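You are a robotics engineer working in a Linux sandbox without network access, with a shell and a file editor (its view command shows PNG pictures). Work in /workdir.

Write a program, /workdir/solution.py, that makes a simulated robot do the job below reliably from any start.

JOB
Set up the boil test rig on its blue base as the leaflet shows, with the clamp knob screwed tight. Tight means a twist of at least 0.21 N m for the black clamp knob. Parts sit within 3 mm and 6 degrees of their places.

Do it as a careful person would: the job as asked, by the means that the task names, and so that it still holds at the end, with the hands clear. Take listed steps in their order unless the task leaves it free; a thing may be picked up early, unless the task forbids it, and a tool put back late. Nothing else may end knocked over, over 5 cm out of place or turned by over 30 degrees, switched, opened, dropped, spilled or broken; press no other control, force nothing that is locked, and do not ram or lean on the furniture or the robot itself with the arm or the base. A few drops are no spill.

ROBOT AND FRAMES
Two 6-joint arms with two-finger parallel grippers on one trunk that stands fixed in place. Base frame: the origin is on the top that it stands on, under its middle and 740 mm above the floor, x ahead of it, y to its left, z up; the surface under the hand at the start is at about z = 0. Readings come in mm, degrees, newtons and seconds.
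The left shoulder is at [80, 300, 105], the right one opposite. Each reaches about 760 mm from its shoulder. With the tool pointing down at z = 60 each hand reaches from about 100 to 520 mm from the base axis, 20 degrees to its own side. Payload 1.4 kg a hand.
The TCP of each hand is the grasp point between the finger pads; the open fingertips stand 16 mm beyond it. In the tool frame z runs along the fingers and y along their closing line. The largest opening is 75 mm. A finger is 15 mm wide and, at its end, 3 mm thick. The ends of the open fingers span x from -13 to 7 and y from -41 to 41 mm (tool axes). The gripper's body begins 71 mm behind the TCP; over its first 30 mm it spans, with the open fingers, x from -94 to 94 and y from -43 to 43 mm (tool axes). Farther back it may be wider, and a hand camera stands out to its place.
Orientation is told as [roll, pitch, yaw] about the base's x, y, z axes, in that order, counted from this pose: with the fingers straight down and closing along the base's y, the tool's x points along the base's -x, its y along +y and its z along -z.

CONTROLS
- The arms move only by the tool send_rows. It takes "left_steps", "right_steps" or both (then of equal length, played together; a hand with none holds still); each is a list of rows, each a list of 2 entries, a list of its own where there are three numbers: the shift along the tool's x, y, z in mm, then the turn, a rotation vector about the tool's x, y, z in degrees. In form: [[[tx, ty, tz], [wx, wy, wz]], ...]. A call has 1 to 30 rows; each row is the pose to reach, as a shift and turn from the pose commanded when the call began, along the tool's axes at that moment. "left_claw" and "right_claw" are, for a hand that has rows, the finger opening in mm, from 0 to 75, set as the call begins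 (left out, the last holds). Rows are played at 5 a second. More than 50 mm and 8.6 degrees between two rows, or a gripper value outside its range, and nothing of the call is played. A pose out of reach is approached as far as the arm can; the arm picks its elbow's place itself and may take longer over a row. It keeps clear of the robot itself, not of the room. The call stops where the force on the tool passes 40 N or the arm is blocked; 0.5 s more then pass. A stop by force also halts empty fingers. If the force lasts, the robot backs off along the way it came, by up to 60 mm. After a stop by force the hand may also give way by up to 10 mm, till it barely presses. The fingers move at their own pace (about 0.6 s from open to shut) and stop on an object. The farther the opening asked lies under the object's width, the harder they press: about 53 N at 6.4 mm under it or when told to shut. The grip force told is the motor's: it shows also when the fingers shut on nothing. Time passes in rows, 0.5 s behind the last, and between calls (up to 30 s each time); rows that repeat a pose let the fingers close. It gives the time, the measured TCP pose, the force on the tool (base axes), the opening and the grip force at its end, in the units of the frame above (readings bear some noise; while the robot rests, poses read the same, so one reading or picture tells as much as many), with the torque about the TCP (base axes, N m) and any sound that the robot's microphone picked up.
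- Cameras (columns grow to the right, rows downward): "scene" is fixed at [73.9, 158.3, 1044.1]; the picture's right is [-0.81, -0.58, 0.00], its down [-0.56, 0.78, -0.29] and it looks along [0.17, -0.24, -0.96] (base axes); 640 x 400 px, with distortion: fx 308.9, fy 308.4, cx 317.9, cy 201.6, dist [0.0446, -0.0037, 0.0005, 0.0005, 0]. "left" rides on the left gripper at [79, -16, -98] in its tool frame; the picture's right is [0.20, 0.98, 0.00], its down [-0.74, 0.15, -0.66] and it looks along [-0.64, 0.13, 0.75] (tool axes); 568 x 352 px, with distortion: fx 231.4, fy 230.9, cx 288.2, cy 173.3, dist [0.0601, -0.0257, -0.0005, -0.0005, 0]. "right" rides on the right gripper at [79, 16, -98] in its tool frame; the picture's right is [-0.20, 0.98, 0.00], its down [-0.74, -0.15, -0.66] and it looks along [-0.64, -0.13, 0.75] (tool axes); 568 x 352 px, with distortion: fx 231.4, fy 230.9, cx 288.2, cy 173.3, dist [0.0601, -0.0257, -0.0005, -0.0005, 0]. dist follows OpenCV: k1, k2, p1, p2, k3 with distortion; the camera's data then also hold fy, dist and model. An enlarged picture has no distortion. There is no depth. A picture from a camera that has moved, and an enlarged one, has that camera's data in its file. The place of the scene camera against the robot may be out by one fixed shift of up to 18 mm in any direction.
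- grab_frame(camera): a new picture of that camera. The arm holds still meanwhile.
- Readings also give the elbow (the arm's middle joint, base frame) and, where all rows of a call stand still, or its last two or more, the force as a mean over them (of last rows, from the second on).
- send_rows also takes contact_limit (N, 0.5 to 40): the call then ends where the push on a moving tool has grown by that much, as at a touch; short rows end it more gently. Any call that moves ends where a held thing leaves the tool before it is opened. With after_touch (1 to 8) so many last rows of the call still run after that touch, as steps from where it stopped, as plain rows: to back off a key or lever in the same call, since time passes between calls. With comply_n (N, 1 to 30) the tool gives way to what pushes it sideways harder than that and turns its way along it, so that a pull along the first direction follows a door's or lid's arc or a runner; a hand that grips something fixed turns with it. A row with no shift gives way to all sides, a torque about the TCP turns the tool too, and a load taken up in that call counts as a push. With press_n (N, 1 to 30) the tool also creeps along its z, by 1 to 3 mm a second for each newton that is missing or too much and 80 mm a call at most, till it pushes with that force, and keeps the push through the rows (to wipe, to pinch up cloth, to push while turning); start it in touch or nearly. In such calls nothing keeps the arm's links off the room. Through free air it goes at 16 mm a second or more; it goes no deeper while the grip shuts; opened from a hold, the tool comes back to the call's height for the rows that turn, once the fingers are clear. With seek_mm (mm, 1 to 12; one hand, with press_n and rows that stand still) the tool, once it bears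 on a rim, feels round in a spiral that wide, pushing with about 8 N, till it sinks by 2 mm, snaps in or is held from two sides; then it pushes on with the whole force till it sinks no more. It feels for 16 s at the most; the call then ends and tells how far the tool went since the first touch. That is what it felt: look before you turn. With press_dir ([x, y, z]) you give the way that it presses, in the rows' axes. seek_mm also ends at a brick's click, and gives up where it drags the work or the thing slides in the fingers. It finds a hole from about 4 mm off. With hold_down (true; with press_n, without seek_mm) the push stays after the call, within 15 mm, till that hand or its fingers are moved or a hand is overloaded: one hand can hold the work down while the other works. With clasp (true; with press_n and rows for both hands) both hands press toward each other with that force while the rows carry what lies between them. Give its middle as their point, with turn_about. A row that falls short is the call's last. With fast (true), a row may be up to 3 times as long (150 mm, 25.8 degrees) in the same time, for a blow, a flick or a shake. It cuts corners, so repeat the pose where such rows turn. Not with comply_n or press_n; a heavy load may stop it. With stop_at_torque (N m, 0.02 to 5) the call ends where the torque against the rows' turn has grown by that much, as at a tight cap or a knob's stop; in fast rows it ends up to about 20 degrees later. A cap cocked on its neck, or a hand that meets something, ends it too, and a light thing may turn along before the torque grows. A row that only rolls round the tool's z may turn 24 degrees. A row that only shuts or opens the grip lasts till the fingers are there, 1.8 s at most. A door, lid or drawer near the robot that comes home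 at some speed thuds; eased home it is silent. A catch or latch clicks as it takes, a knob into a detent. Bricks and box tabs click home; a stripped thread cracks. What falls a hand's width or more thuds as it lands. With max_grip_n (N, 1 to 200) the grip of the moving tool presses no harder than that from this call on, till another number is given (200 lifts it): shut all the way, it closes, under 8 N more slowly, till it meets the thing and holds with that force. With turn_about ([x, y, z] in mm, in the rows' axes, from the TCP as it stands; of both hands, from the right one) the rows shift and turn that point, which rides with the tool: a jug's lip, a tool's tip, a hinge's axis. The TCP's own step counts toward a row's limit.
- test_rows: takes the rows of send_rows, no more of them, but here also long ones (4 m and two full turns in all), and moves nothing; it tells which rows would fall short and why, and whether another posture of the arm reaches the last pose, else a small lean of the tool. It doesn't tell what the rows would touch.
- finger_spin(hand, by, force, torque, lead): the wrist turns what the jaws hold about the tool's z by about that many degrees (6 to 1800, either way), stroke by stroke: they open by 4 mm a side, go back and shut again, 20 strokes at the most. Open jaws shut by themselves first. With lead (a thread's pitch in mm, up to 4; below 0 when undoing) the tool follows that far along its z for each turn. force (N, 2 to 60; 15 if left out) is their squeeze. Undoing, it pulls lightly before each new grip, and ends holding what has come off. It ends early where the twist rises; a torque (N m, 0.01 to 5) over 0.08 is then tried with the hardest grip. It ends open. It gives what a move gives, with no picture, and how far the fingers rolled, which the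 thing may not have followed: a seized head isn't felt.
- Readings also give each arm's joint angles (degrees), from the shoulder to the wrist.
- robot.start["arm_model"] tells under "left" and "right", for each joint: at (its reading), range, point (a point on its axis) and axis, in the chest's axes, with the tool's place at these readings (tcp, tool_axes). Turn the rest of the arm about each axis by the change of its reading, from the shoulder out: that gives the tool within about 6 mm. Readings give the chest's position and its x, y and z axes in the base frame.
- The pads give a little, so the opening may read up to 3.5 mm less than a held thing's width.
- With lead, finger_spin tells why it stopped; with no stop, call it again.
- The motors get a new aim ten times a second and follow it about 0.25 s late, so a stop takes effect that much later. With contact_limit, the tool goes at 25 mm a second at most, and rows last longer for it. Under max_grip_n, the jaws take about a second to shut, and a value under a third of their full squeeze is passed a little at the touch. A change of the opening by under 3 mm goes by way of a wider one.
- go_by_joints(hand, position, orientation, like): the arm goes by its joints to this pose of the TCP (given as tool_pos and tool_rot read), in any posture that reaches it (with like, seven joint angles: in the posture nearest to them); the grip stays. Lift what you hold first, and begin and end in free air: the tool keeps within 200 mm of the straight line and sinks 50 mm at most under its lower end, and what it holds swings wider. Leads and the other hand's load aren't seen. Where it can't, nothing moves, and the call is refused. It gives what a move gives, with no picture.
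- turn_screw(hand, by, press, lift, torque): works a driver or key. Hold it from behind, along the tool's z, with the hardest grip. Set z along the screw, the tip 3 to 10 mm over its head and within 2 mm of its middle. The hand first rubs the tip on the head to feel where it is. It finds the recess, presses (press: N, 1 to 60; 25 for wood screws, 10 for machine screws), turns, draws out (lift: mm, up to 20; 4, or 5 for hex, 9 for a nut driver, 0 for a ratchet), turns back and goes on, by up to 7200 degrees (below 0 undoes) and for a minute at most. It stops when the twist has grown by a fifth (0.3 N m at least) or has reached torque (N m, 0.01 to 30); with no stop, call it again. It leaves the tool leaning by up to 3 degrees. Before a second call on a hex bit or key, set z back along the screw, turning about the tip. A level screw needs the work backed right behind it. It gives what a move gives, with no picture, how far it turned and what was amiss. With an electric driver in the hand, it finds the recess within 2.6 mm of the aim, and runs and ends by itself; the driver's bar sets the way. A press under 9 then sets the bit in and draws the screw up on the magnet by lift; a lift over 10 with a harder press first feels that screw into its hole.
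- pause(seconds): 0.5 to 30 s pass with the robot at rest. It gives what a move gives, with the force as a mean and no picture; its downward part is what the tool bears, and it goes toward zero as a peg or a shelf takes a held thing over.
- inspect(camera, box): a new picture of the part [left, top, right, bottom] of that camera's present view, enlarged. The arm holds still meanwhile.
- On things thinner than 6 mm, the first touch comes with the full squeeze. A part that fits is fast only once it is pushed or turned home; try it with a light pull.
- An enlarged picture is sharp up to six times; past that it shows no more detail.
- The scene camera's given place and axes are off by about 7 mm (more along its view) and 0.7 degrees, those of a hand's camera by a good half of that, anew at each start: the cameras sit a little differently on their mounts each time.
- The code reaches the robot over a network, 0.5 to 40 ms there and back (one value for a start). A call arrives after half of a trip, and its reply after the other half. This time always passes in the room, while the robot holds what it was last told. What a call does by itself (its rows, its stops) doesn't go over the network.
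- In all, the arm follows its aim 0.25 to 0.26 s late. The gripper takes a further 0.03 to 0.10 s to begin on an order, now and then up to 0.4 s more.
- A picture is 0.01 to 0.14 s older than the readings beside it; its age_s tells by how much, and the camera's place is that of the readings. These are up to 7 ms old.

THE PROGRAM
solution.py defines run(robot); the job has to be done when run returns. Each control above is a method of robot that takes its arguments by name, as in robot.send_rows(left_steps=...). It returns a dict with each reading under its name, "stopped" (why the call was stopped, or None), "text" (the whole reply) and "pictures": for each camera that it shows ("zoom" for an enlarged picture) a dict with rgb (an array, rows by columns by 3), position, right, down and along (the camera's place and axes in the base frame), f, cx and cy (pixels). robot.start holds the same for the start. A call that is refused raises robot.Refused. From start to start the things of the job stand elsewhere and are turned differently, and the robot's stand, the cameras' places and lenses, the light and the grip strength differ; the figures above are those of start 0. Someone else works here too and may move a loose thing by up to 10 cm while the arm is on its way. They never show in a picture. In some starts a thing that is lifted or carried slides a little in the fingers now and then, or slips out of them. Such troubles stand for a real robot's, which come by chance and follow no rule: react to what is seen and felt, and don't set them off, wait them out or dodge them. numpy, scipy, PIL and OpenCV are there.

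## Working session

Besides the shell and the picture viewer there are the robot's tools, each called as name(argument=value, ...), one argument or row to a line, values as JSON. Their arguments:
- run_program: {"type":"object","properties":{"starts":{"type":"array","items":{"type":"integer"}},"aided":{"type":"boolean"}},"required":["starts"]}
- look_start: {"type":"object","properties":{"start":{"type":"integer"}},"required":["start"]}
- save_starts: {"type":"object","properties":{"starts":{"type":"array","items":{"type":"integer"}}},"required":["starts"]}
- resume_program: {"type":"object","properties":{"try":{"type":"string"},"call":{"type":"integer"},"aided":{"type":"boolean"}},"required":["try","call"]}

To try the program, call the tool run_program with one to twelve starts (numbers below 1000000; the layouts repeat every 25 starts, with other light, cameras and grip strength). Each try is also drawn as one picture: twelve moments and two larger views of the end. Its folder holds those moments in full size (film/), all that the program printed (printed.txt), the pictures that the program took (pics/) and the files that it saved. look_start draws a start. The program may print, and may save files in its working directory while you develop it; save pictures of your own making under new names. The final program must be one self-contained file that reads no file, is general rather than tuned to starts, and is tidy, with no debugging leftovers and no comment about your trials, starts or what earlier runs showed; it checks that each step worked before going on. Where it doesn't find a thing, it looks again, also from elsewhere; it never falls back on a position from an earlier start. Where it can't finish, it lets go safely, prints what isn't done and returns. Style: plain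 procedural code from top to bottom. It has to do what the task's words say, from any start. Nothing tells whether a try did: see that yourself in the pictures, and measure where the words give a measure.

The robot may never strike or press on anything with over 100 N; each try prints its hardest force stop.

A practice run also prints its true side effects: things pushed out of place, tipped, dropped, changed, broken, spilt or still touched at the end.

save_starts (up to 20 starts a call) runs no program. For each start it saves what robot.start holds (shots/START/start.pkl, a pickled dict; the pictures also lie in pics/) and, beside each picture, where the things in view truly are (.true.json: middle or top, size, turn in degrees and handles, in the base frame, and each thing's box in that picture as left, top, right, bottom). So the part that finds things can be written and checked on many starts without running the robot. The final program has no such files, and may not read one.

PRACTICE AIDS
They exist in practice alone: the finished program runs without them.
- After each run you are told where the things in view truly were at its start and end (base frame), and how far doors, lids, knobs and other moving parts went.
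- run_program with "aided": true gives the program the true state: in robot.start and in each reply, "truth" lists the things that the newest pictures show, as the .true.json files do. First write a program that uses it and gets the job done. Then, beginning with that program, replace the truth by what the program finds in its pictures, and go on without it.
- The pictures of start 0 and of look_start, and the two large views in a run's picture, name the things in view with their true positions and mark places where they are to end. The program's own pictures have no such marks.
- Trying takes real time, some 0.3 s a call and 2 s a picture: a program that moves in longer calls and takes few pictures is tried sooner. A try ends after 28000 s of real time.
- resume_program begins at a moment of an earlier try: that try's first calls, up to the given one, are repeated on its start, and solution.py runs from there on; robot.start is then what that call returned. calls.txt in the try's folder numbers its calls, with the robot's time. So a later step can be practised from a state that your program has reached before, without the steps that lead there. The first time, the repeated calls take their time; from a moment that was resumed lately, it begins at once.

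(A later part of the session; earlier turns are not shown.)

```bash
cd /workdir && cat src/f_motion.py src/g_view.py
```

```text
# ---------------------------------------------------------------- moving the arms
# The readings are off by what calibration finds: the joints' offsets and their sag, a shift and tilt of the whole
# arm, and the camera's seat. Plans are made in true postures and turned into read ones to be played.

OFFSETS, SAG, FOOT_SEAT, CAMERA_SEAT = slice(0, 6), slice(6, 12), slice(12, 18), slice(18, 24)
USUAL_ERROR = np.array([0.0] * 6 + [0, 0.04, 0.12, 0.3, 0.65, 0] + [0.0] * 12)
ERROR_SPREAD = np.array([0.4, 0.6, 0.8, 3.5, 2, 3] + [0.001, 0.03, 0.05, 0.2, 0.3, 0.001]
                        + [20, 12, 8, 1, 1.5, 1] + [4.0] * 3 + [0.4] * 3)
JOINT_PLAY = np.array([0, 0.16, 0, 0, 0.12, 0])
STICTION = np.array([0.05, 0.12, 0.14, 0.65, 0.5, 0.5])
NARROW = 10.0


def joint_errors(error, q):
    frames = chain(np.eye(4), q)
    screws = joint_screws(frames)
    load = weight_torques(frames, screws)
    return error[OFFSETS] + error[SAG] * load + JOINT_PLAY * np.tanh(load / 0.05) + np.linalg.inv(screws) @ error[FOOT_SEAT]


def true_tool(arm, error, q):
    return chain(arm.foot, q + joint_errors(error, q))[-1]


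def read_joints(job, arm):
    return joint_reading(arm.hand, job.reading)


def tool_pose(job, arm):
    return true_tool(arm, arm.error, read_joints(job, arm))


def posture(job, arm):
    q = read_joints(job, arm)
    return q + joint_errors(arm.error, q)


def as_read(arm, q):
    """The readings at which the arm truly has these postures."""
    goal = chain(arm.foot, q)[-1]
    read = solve_joints(arm.foot @ nudge(arm.error[FOOT_SEAT], np.zeros(3)), goal) - arm.error[OFFSETS]
    for _ in range(3):
        read = np.clip(read, LOWEST - 4, HIGHEST + 4)
        read = solve_joints(arm.foot, goal @ inverse(true_tool(arm, arm.error, read)) @ chain(arm.foot, read)[-1])
    return np.clip(read, LOWEST - 4, HIGHEST + 4)


def room_of(arm, q):
    """The joint room of postures, in truth and as the robot reads them; less near the robot itself and where it once fell short."""
    read = as_read(arm, q)
    room = np.min([joint_room(q), joint_room(read), (own_clearance(arm, q) - 2) / 1.5]
                  + [(sweep(q, barred) - 35) / 4 for barred in arm.barred], 0)
    return np.where(sweep(read + joint_errors(arm.error, read), q) < 2, room, -9)


def opening_of(job, arm):
    return job.reading[arm.hand + "_grip_width"]


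def play(job, arm, aims, claw=None, **options):
    """Send the joints through the aims; tells whether they got through without a stop."""
    if claw is not None:
        options[arm.hand + "_claw"] = float(np.clip(claw, 0, WIDEST))
    aims = np.clip(aims, LOWEST - 1.5, HIGHEST + 1.5)
    aims = np.vstack([np.linspace(arm.aim, aims[0], 2 + int(sweep(arm.aim, aims[0]) / 25))[1:-1], aims])
    for first in range(0, len(aims), 30):
        part = aims[first:first + 30]
        poses = chain(FOOT[arm.hand], np.vstack([arm.aim, part]))[-1]
        rows = [[step[:3, 3].tolist(), rotvec_of(step[:3, :3]).tolist()] for step in inverse(poses[0]) @ poses[1:]]
        job.reading = job.robot.send_rows(**{arm.hand + "_steps": rows}, **options)
        job.stopped = job.reading["stopped"]
        if job.stopped or "short by" in job.reading["text"]:
            job.reading = job.robot.pause(seconds=0.6)
            arm.aim, arm.way = read_joints(job, arm), np.zeros(6)
            arm.barred += [] if job.stopped else [posture(job, arm)]
            return False
        arm.aim = part[-1]
    return True


def paced(arm, postures, mm, degrees):
    """Pick aims from a fine run of postures, starting and ending gently, and slowly where the readings' error changes fast."""
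    q = as_read(arm, postures)
    poses = chain(np.eye(4), q)[-1]
    turns = np.linalg.norm(rotvec_of(poses[1:, :3, :3] @ np.swapaxes(poses[:-1, :3, :3], 1, 2)), axis=1)
    shifts = np.linalg.norm(np.diff(poses[:, :3, 3], axis=0), axis=1)
    joints, errors = (np.abs(np.diff(values, axis=0)).max(1) for values in (q, postures - q))
    cost = np.cumsum(np.max([shifts / mm, turns / degrees, joints / 9, np.minimum(errors, 1) / 0.6], 0))
    shares = np.cumsum([0.45] + [1.0] * math.ceil(cost[-1] - 0.8) + [0.35])
    return q[[*np.minimum(np.searchsorted(cost, shares / shares[-1] * cost[-1]) + 1, len(q) - 1)[:-1], -1]]


def tool_groups(arm, opening):
    """The balls that ride on the tool, with those of what it holds."""
    load = [np.column_stack([apply(arm.hold, arm.load.kind.skin), np.full(len(arm.load.kind.skin), 3.0)])] if arm.load else []
    return hand_balls(arm, opening) + load


def transit_stack(job, arm):
    other = other_arm(job, arm)
    return stacked(supports(job) + obstacles(job) + arm_blocks(other, posture(job, other), opening_of(job, other)))


def travel(job, arm, goal, claw=None):
    """Go to a posture through free air, above all that may lie loose."""
    groups = tool_groups(arm, max(opening_of(job, arm), claw or 0))
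    route = find_path(job, arm, posture(job, arm), goal, groups, transit_stack(job, arm))
    fine = np.vstack([np.linspace(a, b, 3 + int(sweep(a, b) / 2)) for a, b in zip(route, route[1:])])
    aims = paced(arm, fine, *((30, 6) if arm.load else (40, 7.2)))
    done = play(job, arm, np.vstack([aims, aims[-1]]), claw)
    arm.way = np.clip((route[-1] - route[-2]) / (2 * STICTION), -1, 1)
    if not done or sweep(read_joints(job, arm), aims[-1]) > 45:
        arm.aim = read_joints(job, arm)
        raise Trouble(f"the {arm.hand} arm did not get through")


def go_home(job, arm):
    if sweep(posture(job, arm), arm.home) > 40:
        travel(job, arm, arm.home)


def follow(job, arm, poses, **options):
    """Move the tool through true poses.

    The aim keeps its lead and leaps the stiction of a joint that turns back. A wrist joint that would turn back
    by only a little stays put, and the three big joints bring the pinch to its place instead.
    """
    path = np.vstack([posture(job, arm), solve_joints(arm.foot, np.array(poses))])
    move = path[-1] - path[0]
    spared = np.where((move * arm.way <= 0) & (np.abs(move) < 1.1 * STICTION) & (np.arange(6) > 2), -move, 0)
    slopes = (apply(chain(arm.foot, path[-1] + 0.01 * np.eye(6))[-1], PINCH) - apply(poses[-1], PINCH)).T / 0.01
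    spared[:3] = -np.linalg.solve(slopes[:, :3], slopes @ spared)
    aims, aim = [], arm.aim
    for change in np.diff(as_read(arm, path), axis=0) + spared / len(poses):
        way = np.clip(arm.way + change / (0.5 * STICTION), -1, 1)
        aim, arm.way = aim + change + STICTION * (way - arm.way), way
        aims.append(aim)
    return play(job, arm, np.array(aims), **options)


def glide(job, arm, T, step=20.0):
    """Move the tool straight to a true pose, by at most so many millimetres a row."""
    now = tool_pose(job, arm)
    count = max(1, math.ceil(max(np.divide(gap(now, T), (step, min(step / 2.5, 5))))))
    return follow(job, arm, [between(now, T, (k + 1) / count) for k in range(count)])


# ---------------------------------------------------------------- taking pictures

def camera_pose(arm, error, q):
    return true_tool(arm, error, q) @ arm.given_mount @ nudge(error[CAMERA_SEAT], np.zeros(3))


def look(job, arm, points=None):
    """A picture from this hand's camera, enlarged to the points if any are given."""
    q, size = read_joints(job, arm), arm.lens["size"]
    C = camera_pose(arm, arm.error, q)
    middle, half = size / 2, size / 2
    if points is not None:
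        flat = (project(arm.lens, apply(inverse(C), points)) - arm.lens["centre"]).clip(-size, size) / arm.lens["f"]
        uv = flat * (1 + arm.bulge * (flat ** 2).sum(1, keepdims=True).clip(0, 0.6)) * arm.lens["f"] + arm.lens["centre"]
        half = np.clip((np.ptp(uv, axis=0) / size).max(), 1 / 5.5, 1) * size / 2
        middle = np.clip((uv.min(0) + uv.max(0)) / 2, half, size - half)
    frame = [int(round(v)) for v in (*(middle - half), *(middle + half))]
    pic = picture_of(job.robot.inspect(camera=arm.hand, box=frame)["pictures"]["zoom"])
    grippers = [(gripper_mesh(opening_of(job, a)), tool_pose(job, a)) for a in job.arms.values()]
    return {**pic, "pose": C, "joints": q, "arm": arm, "grippers": grippers}


def corners_around(centre, half):
    return np.array(centre) + np.array(half) * [(x, y, z) for x in (-1, 1) for y in (-1, 1) for z in (-1, 1)]


def outlooks(job, arm, middle):
    """Postures from all around that have the point in the picture beyond the fingertips, with the camera's pose in each."""
    side, slant, distance, roll, u, v = job.dice.uniform((0, 3, 170, 0, -35, -32), (360, 62, 560, 360, 35, -3), (30000, 6)).T
    R = spin(Z, side) @ spin(X, 180 - slant) @ spin(Z, roll)
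    C = pose(middle - distance[:, None] * R[:, :, 2], R @ spin(X, v) @ spin(Y, u))
    T = C @ inverse(arm.given_mount)
    q = solve_joints(arm.foot, T)
    keep = (joint_room(q) > 9) & (np.abs(q[:, 4]) < 62) & (wrist_reach(q) > LEAST_WRIST_REACH + 45) & (T[:, 2, 3] > 95) & (C[:, 0, 3] > 20)
    return q[keep], C[keep]


def in_the_open(lens, points):
    """Which points lie in the picture and clear of the nearly shut fingers?"""
    u, v = np.moveaxis(project(lens, points) - lens["centre"], -1, 0) / lens["f"]
    return in_frame(lens, points, 14) & ((v < -0.2) | (np.abs(u) > 0.3 + 0.75 * v))


def blocked(eye, points, blocks):
    """Which lines of sight from the eye to the points pass through a block, or close by it?"""
    hit, rays = np.zeros(len(points), bool), (points - eye).astype(np.float32).T
    for P, half, _ in blocks:
        start, ways = (eye - P[:3, 3]) @ P[:3, :3], P[:3, :3].T.astype(np.float32) @ rays + 1e-6
        a, b = ((side * (half + 2) - start).astype(np.float32)[:, None] / ways for side in (-1, 1))
        hit |= np.maximum(np.minimum(a, b).max(0), 0) < np.minimum(np.maximum(a, b).min(0), 1)
    return hit


def best_views(job, arms, points, liking, without=None, keep_off=(), margin=MARGIN, checks=40):
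    """Free postures that show the points, as (arm, posture), best first; liking rates postures and eyes."""
    rated = []
    for arm in arms:
        q, C = outlooks(job, arm, points.mean(0))
        if not len(q):
            continue
        shown = in_the_open(arm.lens, (points - C[:, None, :3, 3]) @ C[:, :3, :3]).mean(1)
        score = 6 * shown + liking(arm, q, C[:, :3, 3]) - sweep(q, posture(job, arm)) / 1500
        best = np.argsort(-score)[:600]
        other = other_arm(job, arm)
        rest = arm_blocks(other, other.home if len(arms) > 1 else posture(job, other), opening_of(job, other)) + list(keep_off)
        room = arm_clearance(arm, q[best], hand_balls(arm, NARROW), stacked([OVER_LOOSE_PARTS] + obstacles(job) + rest), margin)
        for k in best[(room >= margin) & (room_of(arm, q[best]) > 3)][:checks]:
            hiding = obstacles(job, without) + rest + arm_blocks(arm, q[k])[4:]
            rated.append((score[k] - 6 * blocked(C[k, :3, 3], points, hiding).mean(), arm, q[k]))
    return [(arm, q) for _, arm, q in sorted(rated, key=lambda entry: -entry[0])]


def take_view(job, views, clear_other=True):
    """Go to the first of the views that there is a way to; gives the arm."""
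    for arm, q in views[:4]:
        try:
            if clear_other:
                go_home(job, other_arm(job, arm))
            if sweep(q, posture(job, arm)) > 20:
                travel(job, arm, q, NARROW)
            return arm
        except Trouble:
            continue
    raise Trouble("no place to look from")


def elevation(ways):
    return np.degrees(np.arcsin(unit(ways)[..., 2]))


def from_above(pic, middle, half, scale):
    """The level square around middle as the camera would see it looking straight down, at scale mm a pixel."""
    eye, steps = pic["pose"][:3, 3], np.arange(-int(half / scale), int(half / scale) + 1) * scale
    spots = middle + np.stack(np.meshgrid(steps, -steps, [0]), -1)[:, :, 0]
    seen = apply(inverse(pic["pose"]), spots)
    return {"tone": sample(pic["tone"], project(pic, seen)), "shown": in_frame(pic, seen, 1), "spots": spots, "scale": scale,
            "pose": pose(eye, np.diag([1.0, -1, -1])), "f": (eye - middle)[2] / scale, "centre": (eye - spots[0, 0])[:2] * [1, -1] / scale}


def sight_of(job, pic, *without):
    """What fit_pose needs of a picture: also the things that may stand in the way."""
    blockers = [(t.kind.shape, t.pose) for t in job.things if t not in without]
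    return pic, pic["pose"], blockers + pic["grippers"]


def slid(pic, T, middle, pixels):
    """The pose swung about the camera so that its middle moves by these pixels."""
    seen = apply(inverse(pic["pose"]) @ T, middle)
    swing = np.degrees(np.cross(unit(seen), unit(seen + np.append(pixels, 0) * seen[2] / pic["f"])))
    return turned(T, pic["pose"][:3, :3] @ swing, pic["pose"][:3, 3])


# ---------------------------------------------------------------- the blue base and calibration

BOARD_TOP = 9.0
# Straight ahead of the shoulder, pointing down, the fingertips lie within millimetres of their reading.
WORK_POSTURES = np.array([(0, 25, -16, 81, 0, 0), (0, -2, 30, 62, 0, 0)], float)


def fit_base(pics, T, pixels):
    """The base's pose near T as these pictures from one place show it."""
    sights = [(pic, pic["pose"], pic["grippers"]) for pic in pics]
    shifts = [best_shifts(pics[0], BASE, [inverse(pics[0]["pose"]) @ T], pixels, shrink)[0][1] for shrink in (2, 4)]
    fits = [fit_pose(BASE.shape, slid(pics[0], T, BASE.middle, shift), sights[:1], held_by(15, 4), (14, 8, 4, 2.5), 500) for shift in shifts]
    best = max(fits, key=lambda fit: fit.share)
    fine = fit_pose(BENCH, best.pose, sights, held_by(15, 4), (6, 3.5, 2), 1200)
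    return Record(pose=fine.pose, share=best.share, told=fine.told)


def spot_base(pic):
    """Look for a blue plate of the right size on a ground of another colour; gives its pose or None."""
    top = from_above(pic, np.array([370, 0, BOARD_TOP + 14]), 620, 6.0)
    blue, shown = top["tone"][..., 2] - top["tone"][..., 0], top["shown"] & (np.abs(top["spots"][..., 0] - 370) < 330)
    blue[~shown] = np.median(blue[shown])
    u, v = np.meshgrid(np.arange(-150, 151, 6), np.arange(150, -151, -6))
    guesses = []
    for yaw in range(0, 180, 12):
        c, s = heading(yaw)[:2]
        out = np.maximum(np.abs(c * u + s * v) - 67, np.abs(c * v - s * u) - 100)
        inside, around = out < 0, (out > 0) & (out < 28)
        score = cv2.filter2D(blue, -1, (inside / inside.sum() - around / around.sum()).astype(np.float32))
        guesses.append((score.max(), *top["spots"].reshape(-1, 3)[score.argmax(), :2], yaw))
    fits = [fit_base([pic], pose((x, y, BOARD_TOP), turn(Z * (yaw + flip))), 14)
            for _, x, y, yaw in sorted(guesses)[-3:] for flip in (0, 90, 180, 270)]
    best = max(fits, key=lambda fit: fit.share)
    return best.pose if best.share > 0.56 else None


def add_sighting(job, pic, T, told):
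    """Keep where a picture showed the base, and work out anew the arms' errors and the base's place."""
    doubt = np.linalg.inv(told + held_by(20, 5)) + np.diag([0.5] * 3 + [0.12] * 3) ** 2
    pic["arm"].sightings.append((pic["joints"], inverse(pic["pose"]) @ T, np.linalg.cholesky(np.linalg.inv(doubt)).T))
    arms = [arm for arm in job.arms.values() if arm.sightings]
    data = [[np.array(column) for column in zip(*arm.sightings)] for arm in arms]
    middle = BENCH["middle"]

    def misses(x):
        base, seen_off, usual_off = pose((*x[:2], BOARD_TOP), turn(Z * x[2])), [], []
        for arm, error, (q, seen, weight) in zip(arms, x[3:].reshape(len(arms), -1), data):
            off = inverse(camera_pose(arm, error, q) @ seen) @ base
            seen_off.append((weight @ np.hstack([apply(off, middle) - middle, rotvec_of(off[:, :3, :3])])[..., None])[..., 0])
            tips_off = true_tool(arm, error, WORK_POSTURES) - chain(FOOT[arm.hand], WORK_POSTURES)[-1]
            usual_off += [(error - USUAL_ERROR) / ERROR_SPREAD, tips_off[:, :3, 3].ravel() / 4]
        return np.concatenate([np.vstack(seen_off).ravel()] + usual_off)

    x = np.concatenate([job.base.pose[:2, 3], [bearing(job.base.pose[:3, 0])], *(arm.error for arm in arms)])
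    count = sum(len(arm.sightings) for arm in arms)
    for round_number in range(5):
        miss = misses(x)
        slopes = np.column_stack([misses(x + 0.01 * step) - miss for step in np.eye(len(x))]) / 0.01
        weight = np.ones(len(miss))
        if round_number > 1:
            weight[:6 * count] = np.repeat(1 / np.sqrt(1 + (miss[:6 * count].reshape(-1, 6) ** 2).mean(1) / 2), 6)
        x -= np.linalg.lstsq(slopes * weight[:, None], miss * weight, rcond=None)[0]
    job.base.pose = pose((*x[:2], BOARD_TOP), turn(Z * x[2]))
    for arm, error in zip(arms, x[3:].reshape(len(arms), -1)):
        arm.error = error


def find_base(job):
    """Look over the bench from high up, from one place after another, till the blue base shows."""
    for x, y in ((320, 0), (320, 250), (320, -250), (200, 0), (450, 0)):
        middle = np.array([x, y, 0.0])

        def liking(arm, q, eyes):
            lowest = np.minimum(eyes[:, 2], chain(arm.foot, q)[-1][:, 2, 3])
            return elevation(eyes - middle) / 30 - (lowest < 320) * 9 - (eyes[:, 0] > 330) * 9

        arm = take_view(job, best_views(job, list(job.arms.values()), corners_around(middle, (130, 280, 0)), liking, margin=40))
        T = spot_base(look(job, arm))
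        if T is not None:
            job.base = new_thing(job, BASE, pose((*T[:2, 3], BOARD_TOP), turn(Z * bearing(T[:3, 0]))))
            return arm
    raise Trouble("the blue base was not found")


def calibrate(job, arm, wanted=7):
    """See the base from postures as unlike as can be, first from safely high up."""
    for _ in range(2 * wanted):
        known = len(arm.sightings)
        if known >= wanted:
            return
        points = apply(job.base.pose, [(x, y, 5) for x in (-75, 75) for y in (-108, 108)] + [(*POST, 100), (*POST, 180)])

        def liking(_, q, eyes):
            ways, tips = eyes - points[:4].mean(0), chain(arm.foot, q)[-1][:, :3, 3]
            fresh = np.min([np.linalg.norm((q - seen) / (25, 25, 25, 25, 35, 70), axis=1) for seen in arm.visited] or [0], 0)
            risky = (tips[:, 2] < (300 if known < 2 else 170)) | (tips[:, 0] > job.base.pose[0, 3] + 110) | (wrist_reach(q) < 160)
            return np.minimum(fresh, 3) * 0.6 - np.abs(np.linalg.norm(ways, axis=1) - 330) / 250 - (elevation(ways) < 32) * 3 - risky * 9

        take_view(job, best_views(job, [arm], points, liking, job.base, margin=40 if known < 2 else 22, checks=6))
        arm.visited.append(posture(job, arm))
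        job.reading = job.robot.pause(seconds=2.0 if known < 3 else 0.5)
        pics = [look(job, arm, points.mean(0) + (1.6 if known < 2 else 1.15) * (points - points.mean(0))), look(job, arm)]
        fit = fit_base(pics, job.base.pose, pics[0]["f"] * (0.22 if known < 2 else 0.05))
        if fit.share > 0.56:
            add_sighting(job, pics[0], fit.pose, fit.told)
            job.wide_views += pics[1:] if known >= 2 else []
    if len(arm.sightings) < 4:
        raise Trouble(f"the {arm.hand} camera could not be calibrated")


def find_leaflet(job):
    """Try the sheet's outline all along the back of the board; unless it is found, all that strip is avoided."""
    sights, level = [sight_of(job, pic) for pic in job.wide_views], held_by((15, 15, 1), (0.3, 0.3, 2))
    starts = [job.base.pose @ pose((200, y, -BOARD_TOP)) for y in range(-300, 301, 30)]
    best = max((fit_pose(LEAFLET.shape, T, sights, level, (16, 8, 3), 120) for T in starts), key=lambda fit: fit.evidence)
    if best.share > 0.48:
        job.leaflet = new_thing(job, LEAFLET, best.pose)


def new_thing(job, kind, T):
    job.things.append(Record(kind=kind, pose=T, held=False, seated=kind in (BASE, LEAFLET)))
    return job.things[-1]


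def new_job(robot):
    arms = {}
    for hand, side in zip(HANDS, (1, -1)):
        shot, aim = robot.start["pictures"][hand], joint_reading(hand, robot.start)
        C = pose(shot["position"], Rotation.from_matrix(np.column_stack([shot["right"], shot["down"], shot["along"]])).as_matrix())
        arms[hand] = Record(hand=hand, aim=aim, way=np.zeros(6), foot=FOOT[hand], error=USUAL_ERROR.copy(), sightings=[], visited=[],
                            given_mount=inverse(chain(FOOT[hand], aim)[-1]) @ C,
                            lens={key: picture_of(shot)[key] for key in ("f", "centre", "size")}, bulge=shot["dist"][0],
                            home=np.array([side * 5.0, -36, 12, 66, 0, 0]), barred=[], load=None, hold=None)
        fingers, palm = hand_balls(arms[hand], WIDEST)
        arms[hand].hull = np.vstack([fingers[::3], palm[:-9], palm[-1] - [0, 0, 0, 6]]).astype(np.float32)
    return Record(robot=robot, reading=robot.start, arms=arms, dice=np.random.default_rng(0), things=[], base=None, leaflet=None, wide_views=[],
                  mounted=[], stopped=None, last_place=None, stops=[], direct=True)


def park_arms(job):
    """Turn the arms' homes away from the rig."""
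    for arm in job.arms.values():
        side = np.sign(arm.foot[1, 3])
        arm.home[0] = side * np.interp(side * job.base.pose[1, 3], (-60, 180), (0, 50))


def raise_hands(job):
    """Lean each arm back from where it stands, which lifts its hand, and then fold it."""
    for arm in job.arms.values():
        q = posture(job, arm)
        play(job, arm, paced(arm, np.linspace(q, q - [0, 22, 0, 0, 0, 0], 80), 40, 7))
        go_home(job, arm)
```

```bash
cd /workdir && cat src/h_survey.py src/i_plan.py
```

```text
# ---------------------------------------------------------------- finding the loose parts

PLATE = box((-67, -100, 0), (67, 100, 14))
BOARD_RIM = [box((x - 2, -382, -9), (x + 2, 382, -2)) for x in (-121, 181)] + [box((-122, y - 2, -9), (182, y + 2, -2)) for y in (-381, 381)]


def beyond(job, points, flat):
    """How far the points lie outside a block of the bench, along its x and y."""
    return np.abs(apply(inverse(job.base.pose @ flat[0]), points)[..., :2]) - flat[1][:2]


def ground_height(job, points):
    return sum(2 * flat[1][2] * np.clip(-0.3 - beyond(job, points, flat).max(-1) / 3, 0, 1) for flat in (BOARD, PLATE))


def settled(job, kind, T, eye):
    """The poses moved along the line of sight till the part touches what is under it."""
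    for _ in range(2):
        skin, way = apply(T, kind.skin), eye - apply(T, kind.middle)
        T = shifted(T, way / way[..., 2:] * (ground_height(job, skin) - skin[..., 2]).max(-1, keepdims=True))
    return T


def leanings(job, spot, radius):
    """The turns by which a part at this spot may lean off the board's edge."""
    out, turns = beyond(job, spot, BOARD), [np.eye(3)]
    for k in np.flatnonzero((np.abs(out) < radius) & (out.max() < radius)):
        outward = job.base.pose[:3, k] * np.sign(apply(inverse(job.base.pose @ BOARD[0]), spot)[k])
        turns += [turn(np.cross(Z, outward) * angle) for angle in (8, 16, 25)]
    return np.array(turns)


def colours_around(job, pic, middle):
    """Lines of sight on a grid around the point, and the colours that they meet, freed of the light's cast."""
    eye, steps = pic["pose"][:3, 3], np.linspace(-65, 65, 40)
    rays = middle - eye + np.stack(np.meshgrid(steps, steps), -1).reshape(-1, 2) @ pic["pose"][:3, :2].T
    rays = np.vstack([middle - eye, rays[in_frame(pic, rays @ pic["pose"][:3, :3])]])
    tones = sample(pic["tone"], project(pic, rays @ pic["pose"][:3, :3])[None])[0]
    colours = tones @ np.array([[1 / 3, 1, 0], [1 / 3, -1, 1], [1 / 3, 0, -1]])
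    under = GROUND_COLOURS[np.round(ground_height(job, on_ground(eye, rays)) / 11).astype(int)]
    return Record(eye=eye, rays=rays, colours=colours - np.median(colours - under, 0))


def on_ground(eye, rays):
    return eye - unit(rays) * (eye[2] - 3) / np.minimum(unit(rays)[..., 2:], -0.1)


def colour_miss(kind, colours):
    return np.linalg.norm((colours - COLOURS[kind]) / ((0.4, 0.07, 0.11) + 0.14 * np.abs(COLOURS[kind])), axis=-1)


def colour_under(kind, T, grid):
    on = hidden(kind.shape, apply(inverse(T), grid.eye), apply(inverse(T), grid.eye + 2 * grid.rays))
    return np.median(grid.colours[on], 0) if on.any() else np.full(3, 9.0)


def fit_lying(job, pic, kind, T):
    """Fit a part that lies on the bench."""
    C = pic["pose"]
    per_mm = pic["f"] / norm(apply(T, kind.middle) - C[:3, 3])
    pixels = per_mm * max(4, kind.radius / 7)
    for reach in ((pixels, pixels / 2), (pixels / 3, max(2.0, 0.7 * per_mm))):
        T = settled(job, kind, T, C[:3, 3])
        tilt = 8 if len(leanings(job, apply(T, kind.middle), kind.radius)) > 1 else 2
        back = np.kron(np.eye(2), T[:3, :3])
        fit = fit_pose(kind.shape, T, [(pic, C, [])], back.T @ held_by((6, 6, 1.5), (tilt, tilt, 8)) @ back, reach, 260)
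        T = fit.pose
    return fit


def guesses_at(job, pic, kind, seed):
    """A few unlike poses near the seed at which the kind's edges match best."""
    eye, span = pic["pose"][:3, 3], kind.radius + 8
    turns = (leanings(job, seed, 1.6 * kind.radius)[:, None] @ kind.lies).reshape(-1, 3, 3)
    poses = settled(job, kind, pose(seed - turns @ kind.middle, turns), eye)
    top = from_above(pic, seed, 2.3 * span, max(kind.radius / 50, 0.5))
    scores, shifts = (np.array(column) for column in zip(*best_shifts(top, kind, inverse(top["pose"]) @ poses, span / top["scale"], 2)))
    poses = shifted(poses, shifts @ top["pose"][:3, :2].T * (eye - apply(poses, kind.middle))[:, 2:] / top["f"])
    skins, guesses = apply(poses, kind.skin[::5]), []
    while len(guesses) < 6 and scores.max() > 0:
        guesses.append(poses[scores.argmax()])
        scores[np.linalg.norm(skins - skins[scores.argmax()], axis=2).mean(1) < 0.2 * kind.radius] = 0
    return guesses


def identify(job, pic, seed, kinds, guesses=()):
    """The fit, with its kind, that best accounts for the edges and colours at the seed; None if none does."""
    pic = with_clear_cells(job, pic)
    grid, fits = colours_around(job, pic, seed), []
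    near = np.linalg.norm(grid.rays - grid.rays[0], axis=1) < 26
    for kind in kinds:
        if guesses or (colour_miss(kind, grid.colours[near]) < 2).sum() > 3:
            for T in [*guesses, *guesses_at(job, pic, kind, seed)]:
                if colour_miss(kind, colour_under(kind, T, grid)) < 4:
                    fit = fit_lying(job, pic, kind, T)
                    fit.kind, fit.miss = kind, colour_miss(kind, colour_under(kind, fit.pose, grid))
                    usual = abs(angle_between(fit.pose[:3, 2], Z) - angle_between(kind.lies[0][:, 2], Z)) < 40
                    fit.trust = (1 if usual else 0.8) / (1 + fit.miss ** 2 / 5)
                    fits.append(fit)
    job.fits = fits
    fits = [fit for fit in fits if fit.in_view > 0.4 and fit.trust * (fit.share - CHANCE) * fit.in_view ** 0.5 > 0.11]
    return max(fits, key=lambda fit: fit.trust * fit.evidence, default=None)


def on_show(job, pic, points, blocks):
    """Which points does the picture show, with neither the arms nor these blocks in the way?"""
    eye, arm, other = pic["pose"][:3, 3], pic["arm"], other_arm(job, pic["arm"])
    seen = in_frame(pic, apply(inverse(pic["pose"]), points), 0)
    shape, tool = pic["grippers"][HANDS.index(arm.hand)]
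    seen[seen] = ~hidden(shape, apply(inverse(tool), eye), apply(inverse(tool), points[seen]))
    arms = arm_blocks(other, posture(job, other), opening_of(job, other)) + arm_blocks(arm, posture(job, arm))[4:]
    seen[seen] = ~blocked(eye, points[seen], blocks + arms)
    return seen


def with_clear_cells(job, pic):
    uv = np.stack(np.meshgrid(*(np.arange(0, size, CELL) for size in pic["size"]), indexing="ij"), -1) + (CELL - 1) / 2
    rays = np.concatenate([uv - pic["centre"], np.full(uv.shape[:2] + (1,), pic["f"])], -1) @ pic["pose"][:3, :3].T
    points = on_ground(pic["pose"][:3, 3], rays)
    clear = on_bench(job, points)
    clear[clear] = on_show(job, pic, points[clear], obstacles(job) + moved(job.base.pose, BOARD_RIM))
    return {**pic, "clear": cv2.erode(clear.astype(np.uint8), np.ones((2, 2))) > 0}


def on_bench(job, points):
    x, y, _ = np.moveaxis(points - job.base.pose[1, 3] * Y, -1, 0)
    return (x > -45) & (x < job.base.pose[0, 3] + 400) & (y > -575) & (y < 600)


def seeds_in(job, pic):
    """Places on the bench where sharp edges run several ways and nothing known accounts for them, strongest first."""
    eye = pic["pose"][:3, 3]
    top = from_above(with_clear_cells(job, pic), np.append(eye[:2], 14), min(1.6 * eye[2], 480), 1.5)
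    shown = cv2.erode((top["shown"] & (elevation(eye - top["spots"]) > 32)).astype(np.uint8), np.ones((3, 3)))
    sharp = top["tone"] - cv2.GaussianBlur(top["tone"], (0, 0), 2.0)
    gx, gy = (cv2.Sobel(sharp, cv2.CV_32F, dx, 1 - dx, scale=0.25) for dx in (1, 0))
    xx, xy, yy = (gx * gx).sum(2), (gx * gy).sum(2), (gy * gy).sum(2)
    xx, xy, yy = [cv2.GaussianBlur(part * shown / (xx + yy + 0.07 ** 2), (0, 0), 8) for part in (xx, xy, yy)]
    crossing = (xx + yy - np.hypot(xx - yy, 2 * xy)) / 2
    peaks = (crossing == cv2.dilate(crossing, np.ones((21, 21)))) & (crossing > 0.055)
    return top["spots"][peaks][np.argsort(-crossing[peaks])]


def loose(job, kind=None):
    return [thing for thing in job.things if not thing.seated and not thing.held and kind in (None, thing.kind)]


def scan(job, arm):
    """Take in anew all loose parts that this hand's camera shows; gives its picture."""
    wide = look(job, arm)
    eye = wide["pose"][:3, 3]
    stale = [thing for thing in loose(job) if thing.kind in COLOURS and elevation(eye - thing.pose[:3, 3]) > 40
             and on_show(job, wide, apply(thing.pose, 1.15 * thing.kind.skin), obstacles(job, thing)).all()]
    job.things = [thing for thing in job.things if thing not in stale]
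    known, unnamed = len(job.things), []
    for seed in seeds_in(job, wide):
        if not blocked(eye, np.array([2 * seed - eye]), [b for t in job.things[known:] for b in moved(t.pose, t.kind.blocks)])[0]:
            fit = identify(job, look(job, arm, corners_around(seed, (100, 100, 0))), seed, COLOURS)
            if fit:
                new_thing(job, fit.kind, fit.pose).fit = fit
            else:
                unnamed.append(2 * seed - eye)
    for thing in stale if unnamed else []:
        alone = all(norm(thing.pose[:3, 3] - other.pose[:3, 3]) > 20 for other in job.things[known:])
        if alone and blocked(eye, np.array(unnamed), moved(thing.pose, thing.kind.blocks)).any():
            job.things.append(thing)
    return wide


def bench_spots(job):
    """A grid over the part of the table where loose things can lie within reach."""
    spots = np.array([(x, y, 15.0) for x in range(-10, 640, 25) for y in range(-525, 576, 25)]) + job.base.pose[1, 3] * Y
    near = np.min([np.linalg.norm(spots - foot[:3, 3], axis=1) for foot in FOOT.values()], 0) < 600
    return spots[near & (clearance(spots[:, None], [0.0], stacked(obstacles(job, *loose(job))), 20) > 12)]


def survey(job, spots, done, side=0 * X):
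    """Look over the spots, view by view, till done() holds; side tilts the choice of views to one side."""
    while len(spots) and not done():
        apart = np.linalg.norm(spots[:, None] - spots, axis=2)
        middle = spots[((apart < 150).sum(1) - np.linalg.norm(spots - job.base.pose[:3, 3], axis=1) / 12).argmax()]
        away = np.linalg.norm(spots - middle, axis=1)

        def liking(arm, q, eyes):
            ways = eyes - middle
            return np.minimum(elevation(ways), 72) / 12 - np.abs(np.linalg.norm(ways, axis=1) - 400) / 100 + 4 * unit(ways) @ side

        try:
            arm = take_view(job, best_views(job, list(job.arms.values()), job.dice.permutation(spots[away < 190])[:24], liking, checks=10))
            pic = scan(job, arm)
            seen = on_show(job, pic, spots, obstacles(job, *loose(job))) & (elevation(pic["pose"][:3, 3] - spots) > 40)
        except Trouble:
            seen = away < 80
        spots = spots[~seen & (away > 45)]


# ---------------------------------------------------------------- choosing holds
# A part is taken and set down along an upright line. Where no one hold serves both its place and its seat, it is
# set down on the bench another way round and taken again.

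LEANS = np.arange(-180, 180, 7.5)
TAKE_GAP, RELEASE_GAP = 13.0, 6.0
BENCH_RISES = np.array([45.0, 25, 12, 0])
REGRIP_COST = 4.0


def holds_of(arm, kind):
    """All ways to hold a kind: the tool's pose in the part's frame, the width between the pads, and a cost."""
    if arm.hand not in kind.holds:
        found = []
        for point, way, width, merit in kind.grips:
            axes = np.array([tool_axes(way, lean) for lean in LEANS])
            tools = pose(point - axes @ PINCH, axes)
            fingers, palm = (clearance(apply(tools, balls[:, :3]), balls[:, 3], stacked(kind.blocks), 8) for balls in hand_balls(arm, width + 4))
            found += [(tool, width, -merit) for tool in tools[(fingers > 0.3) & (palm > 6)]]
        kind.holds[arm.hand] = Record(**dict(zip(("tools", "widths", "costs"), map(np.array, zip(*found)))))
    return kind.holds[arm.hand]


def upward(tools):
    """The way that is nearest to straight up and lies along the pads."""
    closing = tools[..., :3, 1]
    return unit(Z - closing[..., 2:] * closing)


def strain(arm, q, opening, stacks):
    """How awkward and how tight these postures are: nothing at best, endless where they cannot be had."""
    fingers, palm = hand_balls(arm, opening)
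    under, around = (arm_clearance(arm, q, [fingers, palm + [0, 0, 0, 2]], stack, enough) for stack, enough in zip(stacks, (3, 6)))
    room = room_of(arm, q)
    cost = (np.interp(room, (0.5, 4, 8, 16), (9, 3, 1, 0)) + np.interp(under, (-1, 1, 3), (6, 0.8, 0))
            + np.interp(around, (0, 2, 6), (6, 1.5, 0)) + np.interp(wrist_reach(q), (80, 170), (1.5, 0))
            + np.interp(np.abs(q[:, 4]), (45, 75), (0, 1.5)))
    return np.where((room > 0.5) & (under > -1) & (around > 0), cost, np.inf)


def ways_at(job, arm, thing, holds, T, rises=BENCH_RISES, spread=TAKE_GAP, drop=0, slant=0.5, stroke=0):
    """For each hold, the best way to have the thing at T or at a pose just like it: cost, tool pose, and the rise left over.

    A round thing may be asked to turn clockwise from there by so many degrees of stroke.
    """
    other = other_arm(job, arm)
    around = obstacles(job, thing) + arm_blocks(other, other.home, NARROW) + (moved(T, thing.kind.blocks) if spread == TAKE_GAP else [])
    stacks = stacked(supports(job)), stacked(around)
    tools = T @ thing.kind.same[:, None] @ holds.tools
    costs, left = np.full(tools.shape[:2], np.inf), np.zeros(tools.shape[:2])
    upright = (np.abs(tools[..., 2, 1]) < slant) & (tools[..., 2, 2] < 0.1)
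    for width in np.unique(holds.widths):
        i, k = np.nonzero(upright & (holds.widths == width))
        q = solve_joints(arm.foot, shifted(tools[i, k, None], rises[:, None] * upward(tools[i, k, None])))
        camera = apply(tools[i, k], arm.given_mount[:3, 3])[:, 2]
        near = (joint_room(q[:, rises >= drop]) > 0.5).all(1) & (camera + drop > 20)
        if near.any():
            i, k, q = i[near], k[near], q[near]
            along = strain(arm, q.reshape(-1, 6), min(width + spread, WIDEST), stacks).reshape(len(q), -1)
            worst = np.maximum.accumulate(along, 1) + np.where(rises <= drop, 0.08 * rises.clip(0), np.inf)
            lean = np.degrees(np.arctan2(-tools[i, k, 2, 0], -tools[i, k, 2, 2]))
            costs[i, k] = worst.min(1) + np.abs(lean - 22) / 60 + 3 * np.abs(tools[i, k, 2, 1])
            left[i, k] = rises[worst.argmin(1)]
    costs = np.max([np.roll(costs, k, 0) for k in range(1 + stroke * ROUND // 360)], 0)
    best = costs.argmin(0), np.arange(len(holds.widths))
    return Record(costs=costs[best], tools=tools[best], left=left[best])


def receiver(job, step):
    return next(thing for thing in job.things if thing.seated and thing.kind is step.onto)


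def seat_of(job, step):
    """Where the step's part goes in the thing that takes it; within the play that it has there, toward its true place."""
    on, place = receiver(job, step).pose @ step.seat, job.base.pose @ step.place
    way = (place[:3, 3] - on[:3, 3]) * [1, 1, 0]
    return pose(on[:3, 3] + unit(way) * min(norm(way), 0.6), place[:3, :3])


def ways_to_seat(job, arm, thing, holds, step):
    """As ways_at, along the whole way in; a hold far to the side of what goes in is of no use here."""
    rises = np.unique(np.r_[0:step.drop + 1:4, 8:step.entry + 10:16, step.entry + 26])[::-1].astype(float)
    ways = ways_at(job, arm, thing, holds, seat_of(job, step), rises, RELEASE_GAP, step.drop)
    ways.costs[np.linalg.norm(apply(holds.tools, PINCH)[:, :2], axis=1) > 60] = np.inf
    return ways


def resting_places(job, thing):
    """Poses in which the thing could lie level and free on the bench, at a few places that have room around them."""
    kind, stack, spots = thing.kind, stacked(obstacles(job, thing)), bench_spots(job)
    liking = clearance(spots[:, None], [0.0], stack, kind.radius + 45) - np.abs(spots[:, 0] - 270) / 5 - np.abs(spots[:, 1]) / 8
    liking -= 100 * (np.abs(beyond(job, spots, BOARD).max(1)) < 25)
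    turns, places = kind.lies[::4][kind.lies[::4, 2, 2] > -0.1], []
    for _ in range(8 * (kind is not SCREEN)):
        spot = spots[liking.argmax()]
        liking -= 1000 * (np.linalg.norm(spots - spot, axis=1) < 100)
        poses = settled(job, kind, pose(spot - turns @ kind.middle, turns), spot + 1e5 * Z)
        skins = apply(poses, kind.skin)
        places += list(poses[(np.ptp(ground_height(job, skins), axis=1) < 0.5) & (clearance(skins, [0.0], stack, 20) > 14)])
    return places


def rate_stops(job, thing, onward):
    """Poses at which to let the thing go on the bench, each with what it costs to go on from there, cheapest first.

    A part that can lie on its side may be let go a little tilted, to tip into its rest.
    """
    kind, stops = thing.kind, []
    for T in resting_places(job, thing):
        cost = min((ways_at(job, arm, thing, holds_of(arm, kind), T, slant=0.1).costs + holds_of(arm, kind).costs + costs).min()
                   for arm, costs in onward.items())
        cost = REGRIP_COST + min(cost, 25 + abs(T[1, 3]) / 100 + job.dice.uniform(0, 3))
        tilted = [T @ S @ pose(R=turn(X * 12)) for S in kind.same[:ROUND:2] if abs((T @ S)[2, 0]) < 0.1 and 90 in kind.rests]
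        stops += [(cost, T)] + [(cost + 1.5, settled(job, kind, leaning, T[:3, 3] + 1e5 * Z)) for leaning in tilted]
    return sorted(stops, key=lambda stop: stop[0])


def best_stop(job, arm, thing, holds, limit=np.inf):
    """The cheapest of the rated stops that one of the holds can reach, if under the limit: cost, hold and tool pose."""
    best = limit, None, None
    for cost, T in job.stops:
        if cost + holds.costs.min(initial=np.inf) < best[0]:
            ways = ways_at(job, arm, thing, holds, T, slant=0.1)
            totals = cost + holds.costs + ways.costs
            if totals.min() < best[0]:
                best = totals.min(), totals.argmin(), ways.tools[totals.argmin()]
    return best


def plan_take(job, thing, step):
    """The arm, the tool's pose and the width with which to take the thing, on to its seat or to a stop on the bench."""
    options, onward, best = [], {}, Record(cost=np.inf)
    for arm in job.arms.values():
        holds = holds_of(arm, thing.kind)
        taking = ways_at(job, arm, thing, holds, thing.pose)
        onward[arm], able = ways_to_seat(job, arm, thing, holds, step).costs, np.isfinite(taking.costs)
        options.append((arm, taking.tools[able], onward[arm][able],
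                        Record(tools=holds.tools[able], widths=holds.widths[able], costs=(holds.costs + taking.costs)[able])))
    for arm, tools, seating, holds in options:
        for tool, width, cost in zip(tools, holds.widths, holds.costs + seating):
            if cost < best.cost:
                best = Record(arm=arm, tool=tool, width=width, cost=cost, direct=True)
    job.stops = rate_stops(job, thing, onward) if best.cost > 2.5 * REGRIP_COST else []
    for arm, tools, _, holds in options:
        cost, k, _ = best_stop(job, arm, thing, holds, best.cost)
        if k is not None:
            best = Record(arm=arm, tool=tools[k], width=holds.widths[k], cost=cost, direct=False)
    if best.cost == np.inf:
        raise Trouble(f"there is no way to take the {thing.kind.name}")
    return best
```

```bash
cd /workdir && cat exp/log.py exp/wrap.py exp/e12.py exp/e15.py mk.sh w/show.py w/ed.py; ls runs | tail -20
```

```text
# ---- development logging (not part of the final program)
import pickle, time, traceback, os, sys
np.set_printoptions(precision=2,suppress=True,linewidth=200)
LOG=[]
def keep(tag,**kw): LOG.append(dict(tag=tag,**kw))
def pack(pic):
    p={k:v for k,v in pic.items() if k in('f','centre','size','pose','joints')}
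    p['jpg']=cv2.imencode('.jpg',pic['rgb'],[cv2.IMWRITE_JPEG_QUALITY,97,cv2.IMWRITE_JPEG_SAMPLING_FACTOR,cv2.IMWRITE_JPEG_SAMPLING_FACTOR_444])[1]; p['hand']=pic['arm'].hand
    return p
def state(job):
    return dict(time=job.reading['time'],things=[(t.kind.name,t.pose,t.held,t.seated) for t in job.things],
      arms={h:dict(error=a.error,given_mount=a.given_mount,tool=tool_pose(job,a),opening=opening_of(job,a),hold=a.hold,aim=a.aim,home=a.home,load=a.load and job.things.index(a.load)) for h,a in job.arms.items()})
def slim(r): return {k:v for k,v in r.items() if k not in('text','pictures')}
_look=look
def look(job,arm,*a,**k):
    p=_look(job,arm,*a,**k); keep('pic',by=sys._getframe(1).f_code.co_name,pic=pack(p),state=state(job),reading=slim(job.reading)); p['n']=len(LOG)-1; return p
_play=play
def play(job,arm,aims,*a,**k):
    done=_play(job,arm,aims,*a,**k); f=sys._getframe(1); by=[]
    while f and len(by)<4: by.append(f.f_code.co_name); f=f.f_back
    keep('play',by=by,hand=arm.hand,aims=aims,args=a,kw=k,reading=slim(job.reading),text=job.reading['text'],tool=tool_pose(job,arm))
    if not done: print('  STOP',job.reading['time'],by[:3],job.reading['stopped'])
    return done
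def save(): pickle.dump(LOG,open('log.pkl','wb'))
import types
class Counted:
    def __init__(s,robot): s.robot,s.calls,s.start,s.Refused=robot,0,robot.start,robot.Refused
    def __getattr__(s,name):
        def call(**k): s.calls+=1; return getattr(s.robot,name)(**k)
        return call
_KINDS={k.name:k for k in [BASE,LEAFLET]+[st.kind for st in LEAFLET_STEPS]}
def checkpoint(job,name):
    class P(pickle.Pickler):
        def persistent_id(s,o):
            if o is job.robot: return 'robot'
            if o is job.wide_views: return 'none'
            if isinstance(o,Record) and _KINDS.get(getattr(o,'name',None)) is o: return o.name
        def reducer_override(s,o):
            return (types.SimpleNamespace,(),o.__dict__) if isinstance(o,Record) else NotImplemented
    job.fits=None; job.reading=slim(job.reading)
    with open(f'ck_{name}_{job.robot.calls}.pkl','wb') as f: P(f).dump(job)
def restore(robot,path):
    class U(pickle.Unpickler):
        def persistent_load(s,p): return robot if p=='robot' else [] if p=='none' else _KINDS[p]
        def find_class(s,m,n): return Record if n=='SimpleNamespace' else super().find_class(m,n)
    return U(open(path,'rb')).load()
def run(robot):
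    try: run2(Counted(robot))
    except Trouble as t: print('GAVE UP',t)
    except Exception: print(''.join(traceback.format_exc().splitlines(True)[-7:]))
    finally: save()
def run2(robot):
    job=new_job(robot); get_ready(job)
    print(job.reading['time'],job.base.pose[:2,3],len(loose(job)))
    for i,st in enumerate(LEAFLET_STEPS[:NSTEPS]):
        checkpoint(job,i); mount(job,st)
    checkpoint(job,NSTEPS)
    for a in job.arms.values(): go_home(job,a)
    keep('end',state=state(job))
NSTEPS=11
def run2(robot):
    job=restore(robot,CK); job.reading=robot.start; job.stopped=None
    for a in job.arms.values(): a.barred=[]
    robot.calls=int(CK[:-4].split('_')[-1])
    for i in range(len(job.mounted),15):
        checkpoint(job,i); mount(job,LEAFLET_STEPS[i])
    for a in job.arms.values(): go_home(job,a)
CK='/workdir/runs/024_start5/ck_11_608.pkl'
#!/bin/bash
cat "$@" > /workdir/solution.py; python /workdir/w/lint.py
exec(open('dev.py').read())
def dump(L,a,b,plays=True):
    for i in range(a,min(b,len(L))):
        e=L[i]; t=e['tag']
        if t=='play' and plays:
            h=e['hand']; r=e['reading']; print(i,'%.1f'%r['time'],'/'.join(e['by'][:2]),h[0],len(e['aims']),'p',np.round(apply(e['tool'],PINCH),1),'F',r[h+'_wrist_force'],'w',r[h+'_grip_width'],r[h+'_grip_force'],(r['stopped'] or '')[:50],' '.join(x for x in e['text'].split('\n') if x.startswith('heard')))
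        elif t not in('play','pic'):
            d={k:(np.round(v,2) if isinstance(v,(float,np.floating)) else v) for k,v in e.items() if k not in('state','tag','pose','before','rig','goal','force','stopped')}
            if 'before' in e: d['moved']=nudge_of(inverse(e['before'])@e['pose'],np.zeros(3))
            print(i,t,' '.join(f'{k}={v}' for k,v in d.items()))
def pics(L,idx,cols=3,scale=1,extra=True):
    ims=[]
    for i in idx:
        e=L[i]; p=L[e['n']] if 'n' in e else e; pic=unpack(p); items=[]; back=inverse(pic['pose'])
        if e['tag']=='hold': items=[(K[e['kind']].shape,back@p['state']['arms'][pic['hand']]['tool']@e['pose'])]
        elif e['tag']=='rig':
            D=e['pose']@inverse(p['state']['things'][0][1]); items=[(K[n].shape,back@D@T) for n,T,h,sd in p['state']['things'] if sd and n!='leaflet']
        elif 'kind' in e: items=[(K[e['kind']].shape,back@e['pose'])]
        elif extra: items=[(K[n].shape,back@T) for n,T,h,sd in p['state']['things'] if not h and n!='leaflet']
        ims.append(overlay(pic,items,scale,count=int(500*scale),text=f"{i} {e['tag']} {e.get('share',0):.2f}"))
    sheet(ims,cols)
def find(L,tag,**k): return [i for i,e in enumerate(L) if e['tag']==tag and all(e.get(a)==b for a,b in k.items())]
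if __name__=='__main__' and len(sys.argv)>3:
    L=load(int(sys.argv[1]),int(sys.argv[2]))
    if sys.argv[3]=='d': dump(L,int(sys.argv[4]),int(sys.argv[5]))
    if sys.argv[3]=='t':
        ts=[i for i,e in enumerate(L) if 'reading' in e and float(sys.argv[4])<=e['reading']['time']<=float(sys.argv[5])]; dump(L,ts[0],ts[-1]+2,len(sys.argv)<7)
    if sys.argv[3]=='p': pics(L,[int(x) for x in sys.argv[4:]])
def sub(f,a,b):
    f=[p for p in __import__('glob').glob('/workdir/src/%s_*.py'%f)][0] if len(f)==1 else f
    s=open(f).read(); assert a in s,(f,a); open(f,'w').write(s.replace(a,b,1))
def cut(f,a,b,new):
    """replace from the start of a up to the start of b (b None: to the end)"""
    f=[p for p in __import__('glob').glob('/workdir/src/%s_*.py'%f)][0] if len(f)==1 else f
    s=open(f).read(); i=s.index(a); j=len(s) if b is None else s.index(b,i+1); open(f,'w').write(s[:i]+new+s[j:])
018_start2
018_start21
018_start23
018_start5
018_start9
019_start0
019_start14
019_start16
020_start0
020_start14
021_start0
021_start5
022_start5
023_start5
024_start0
024_start1
024_start5
025_start5
026_start5
027_start5
```

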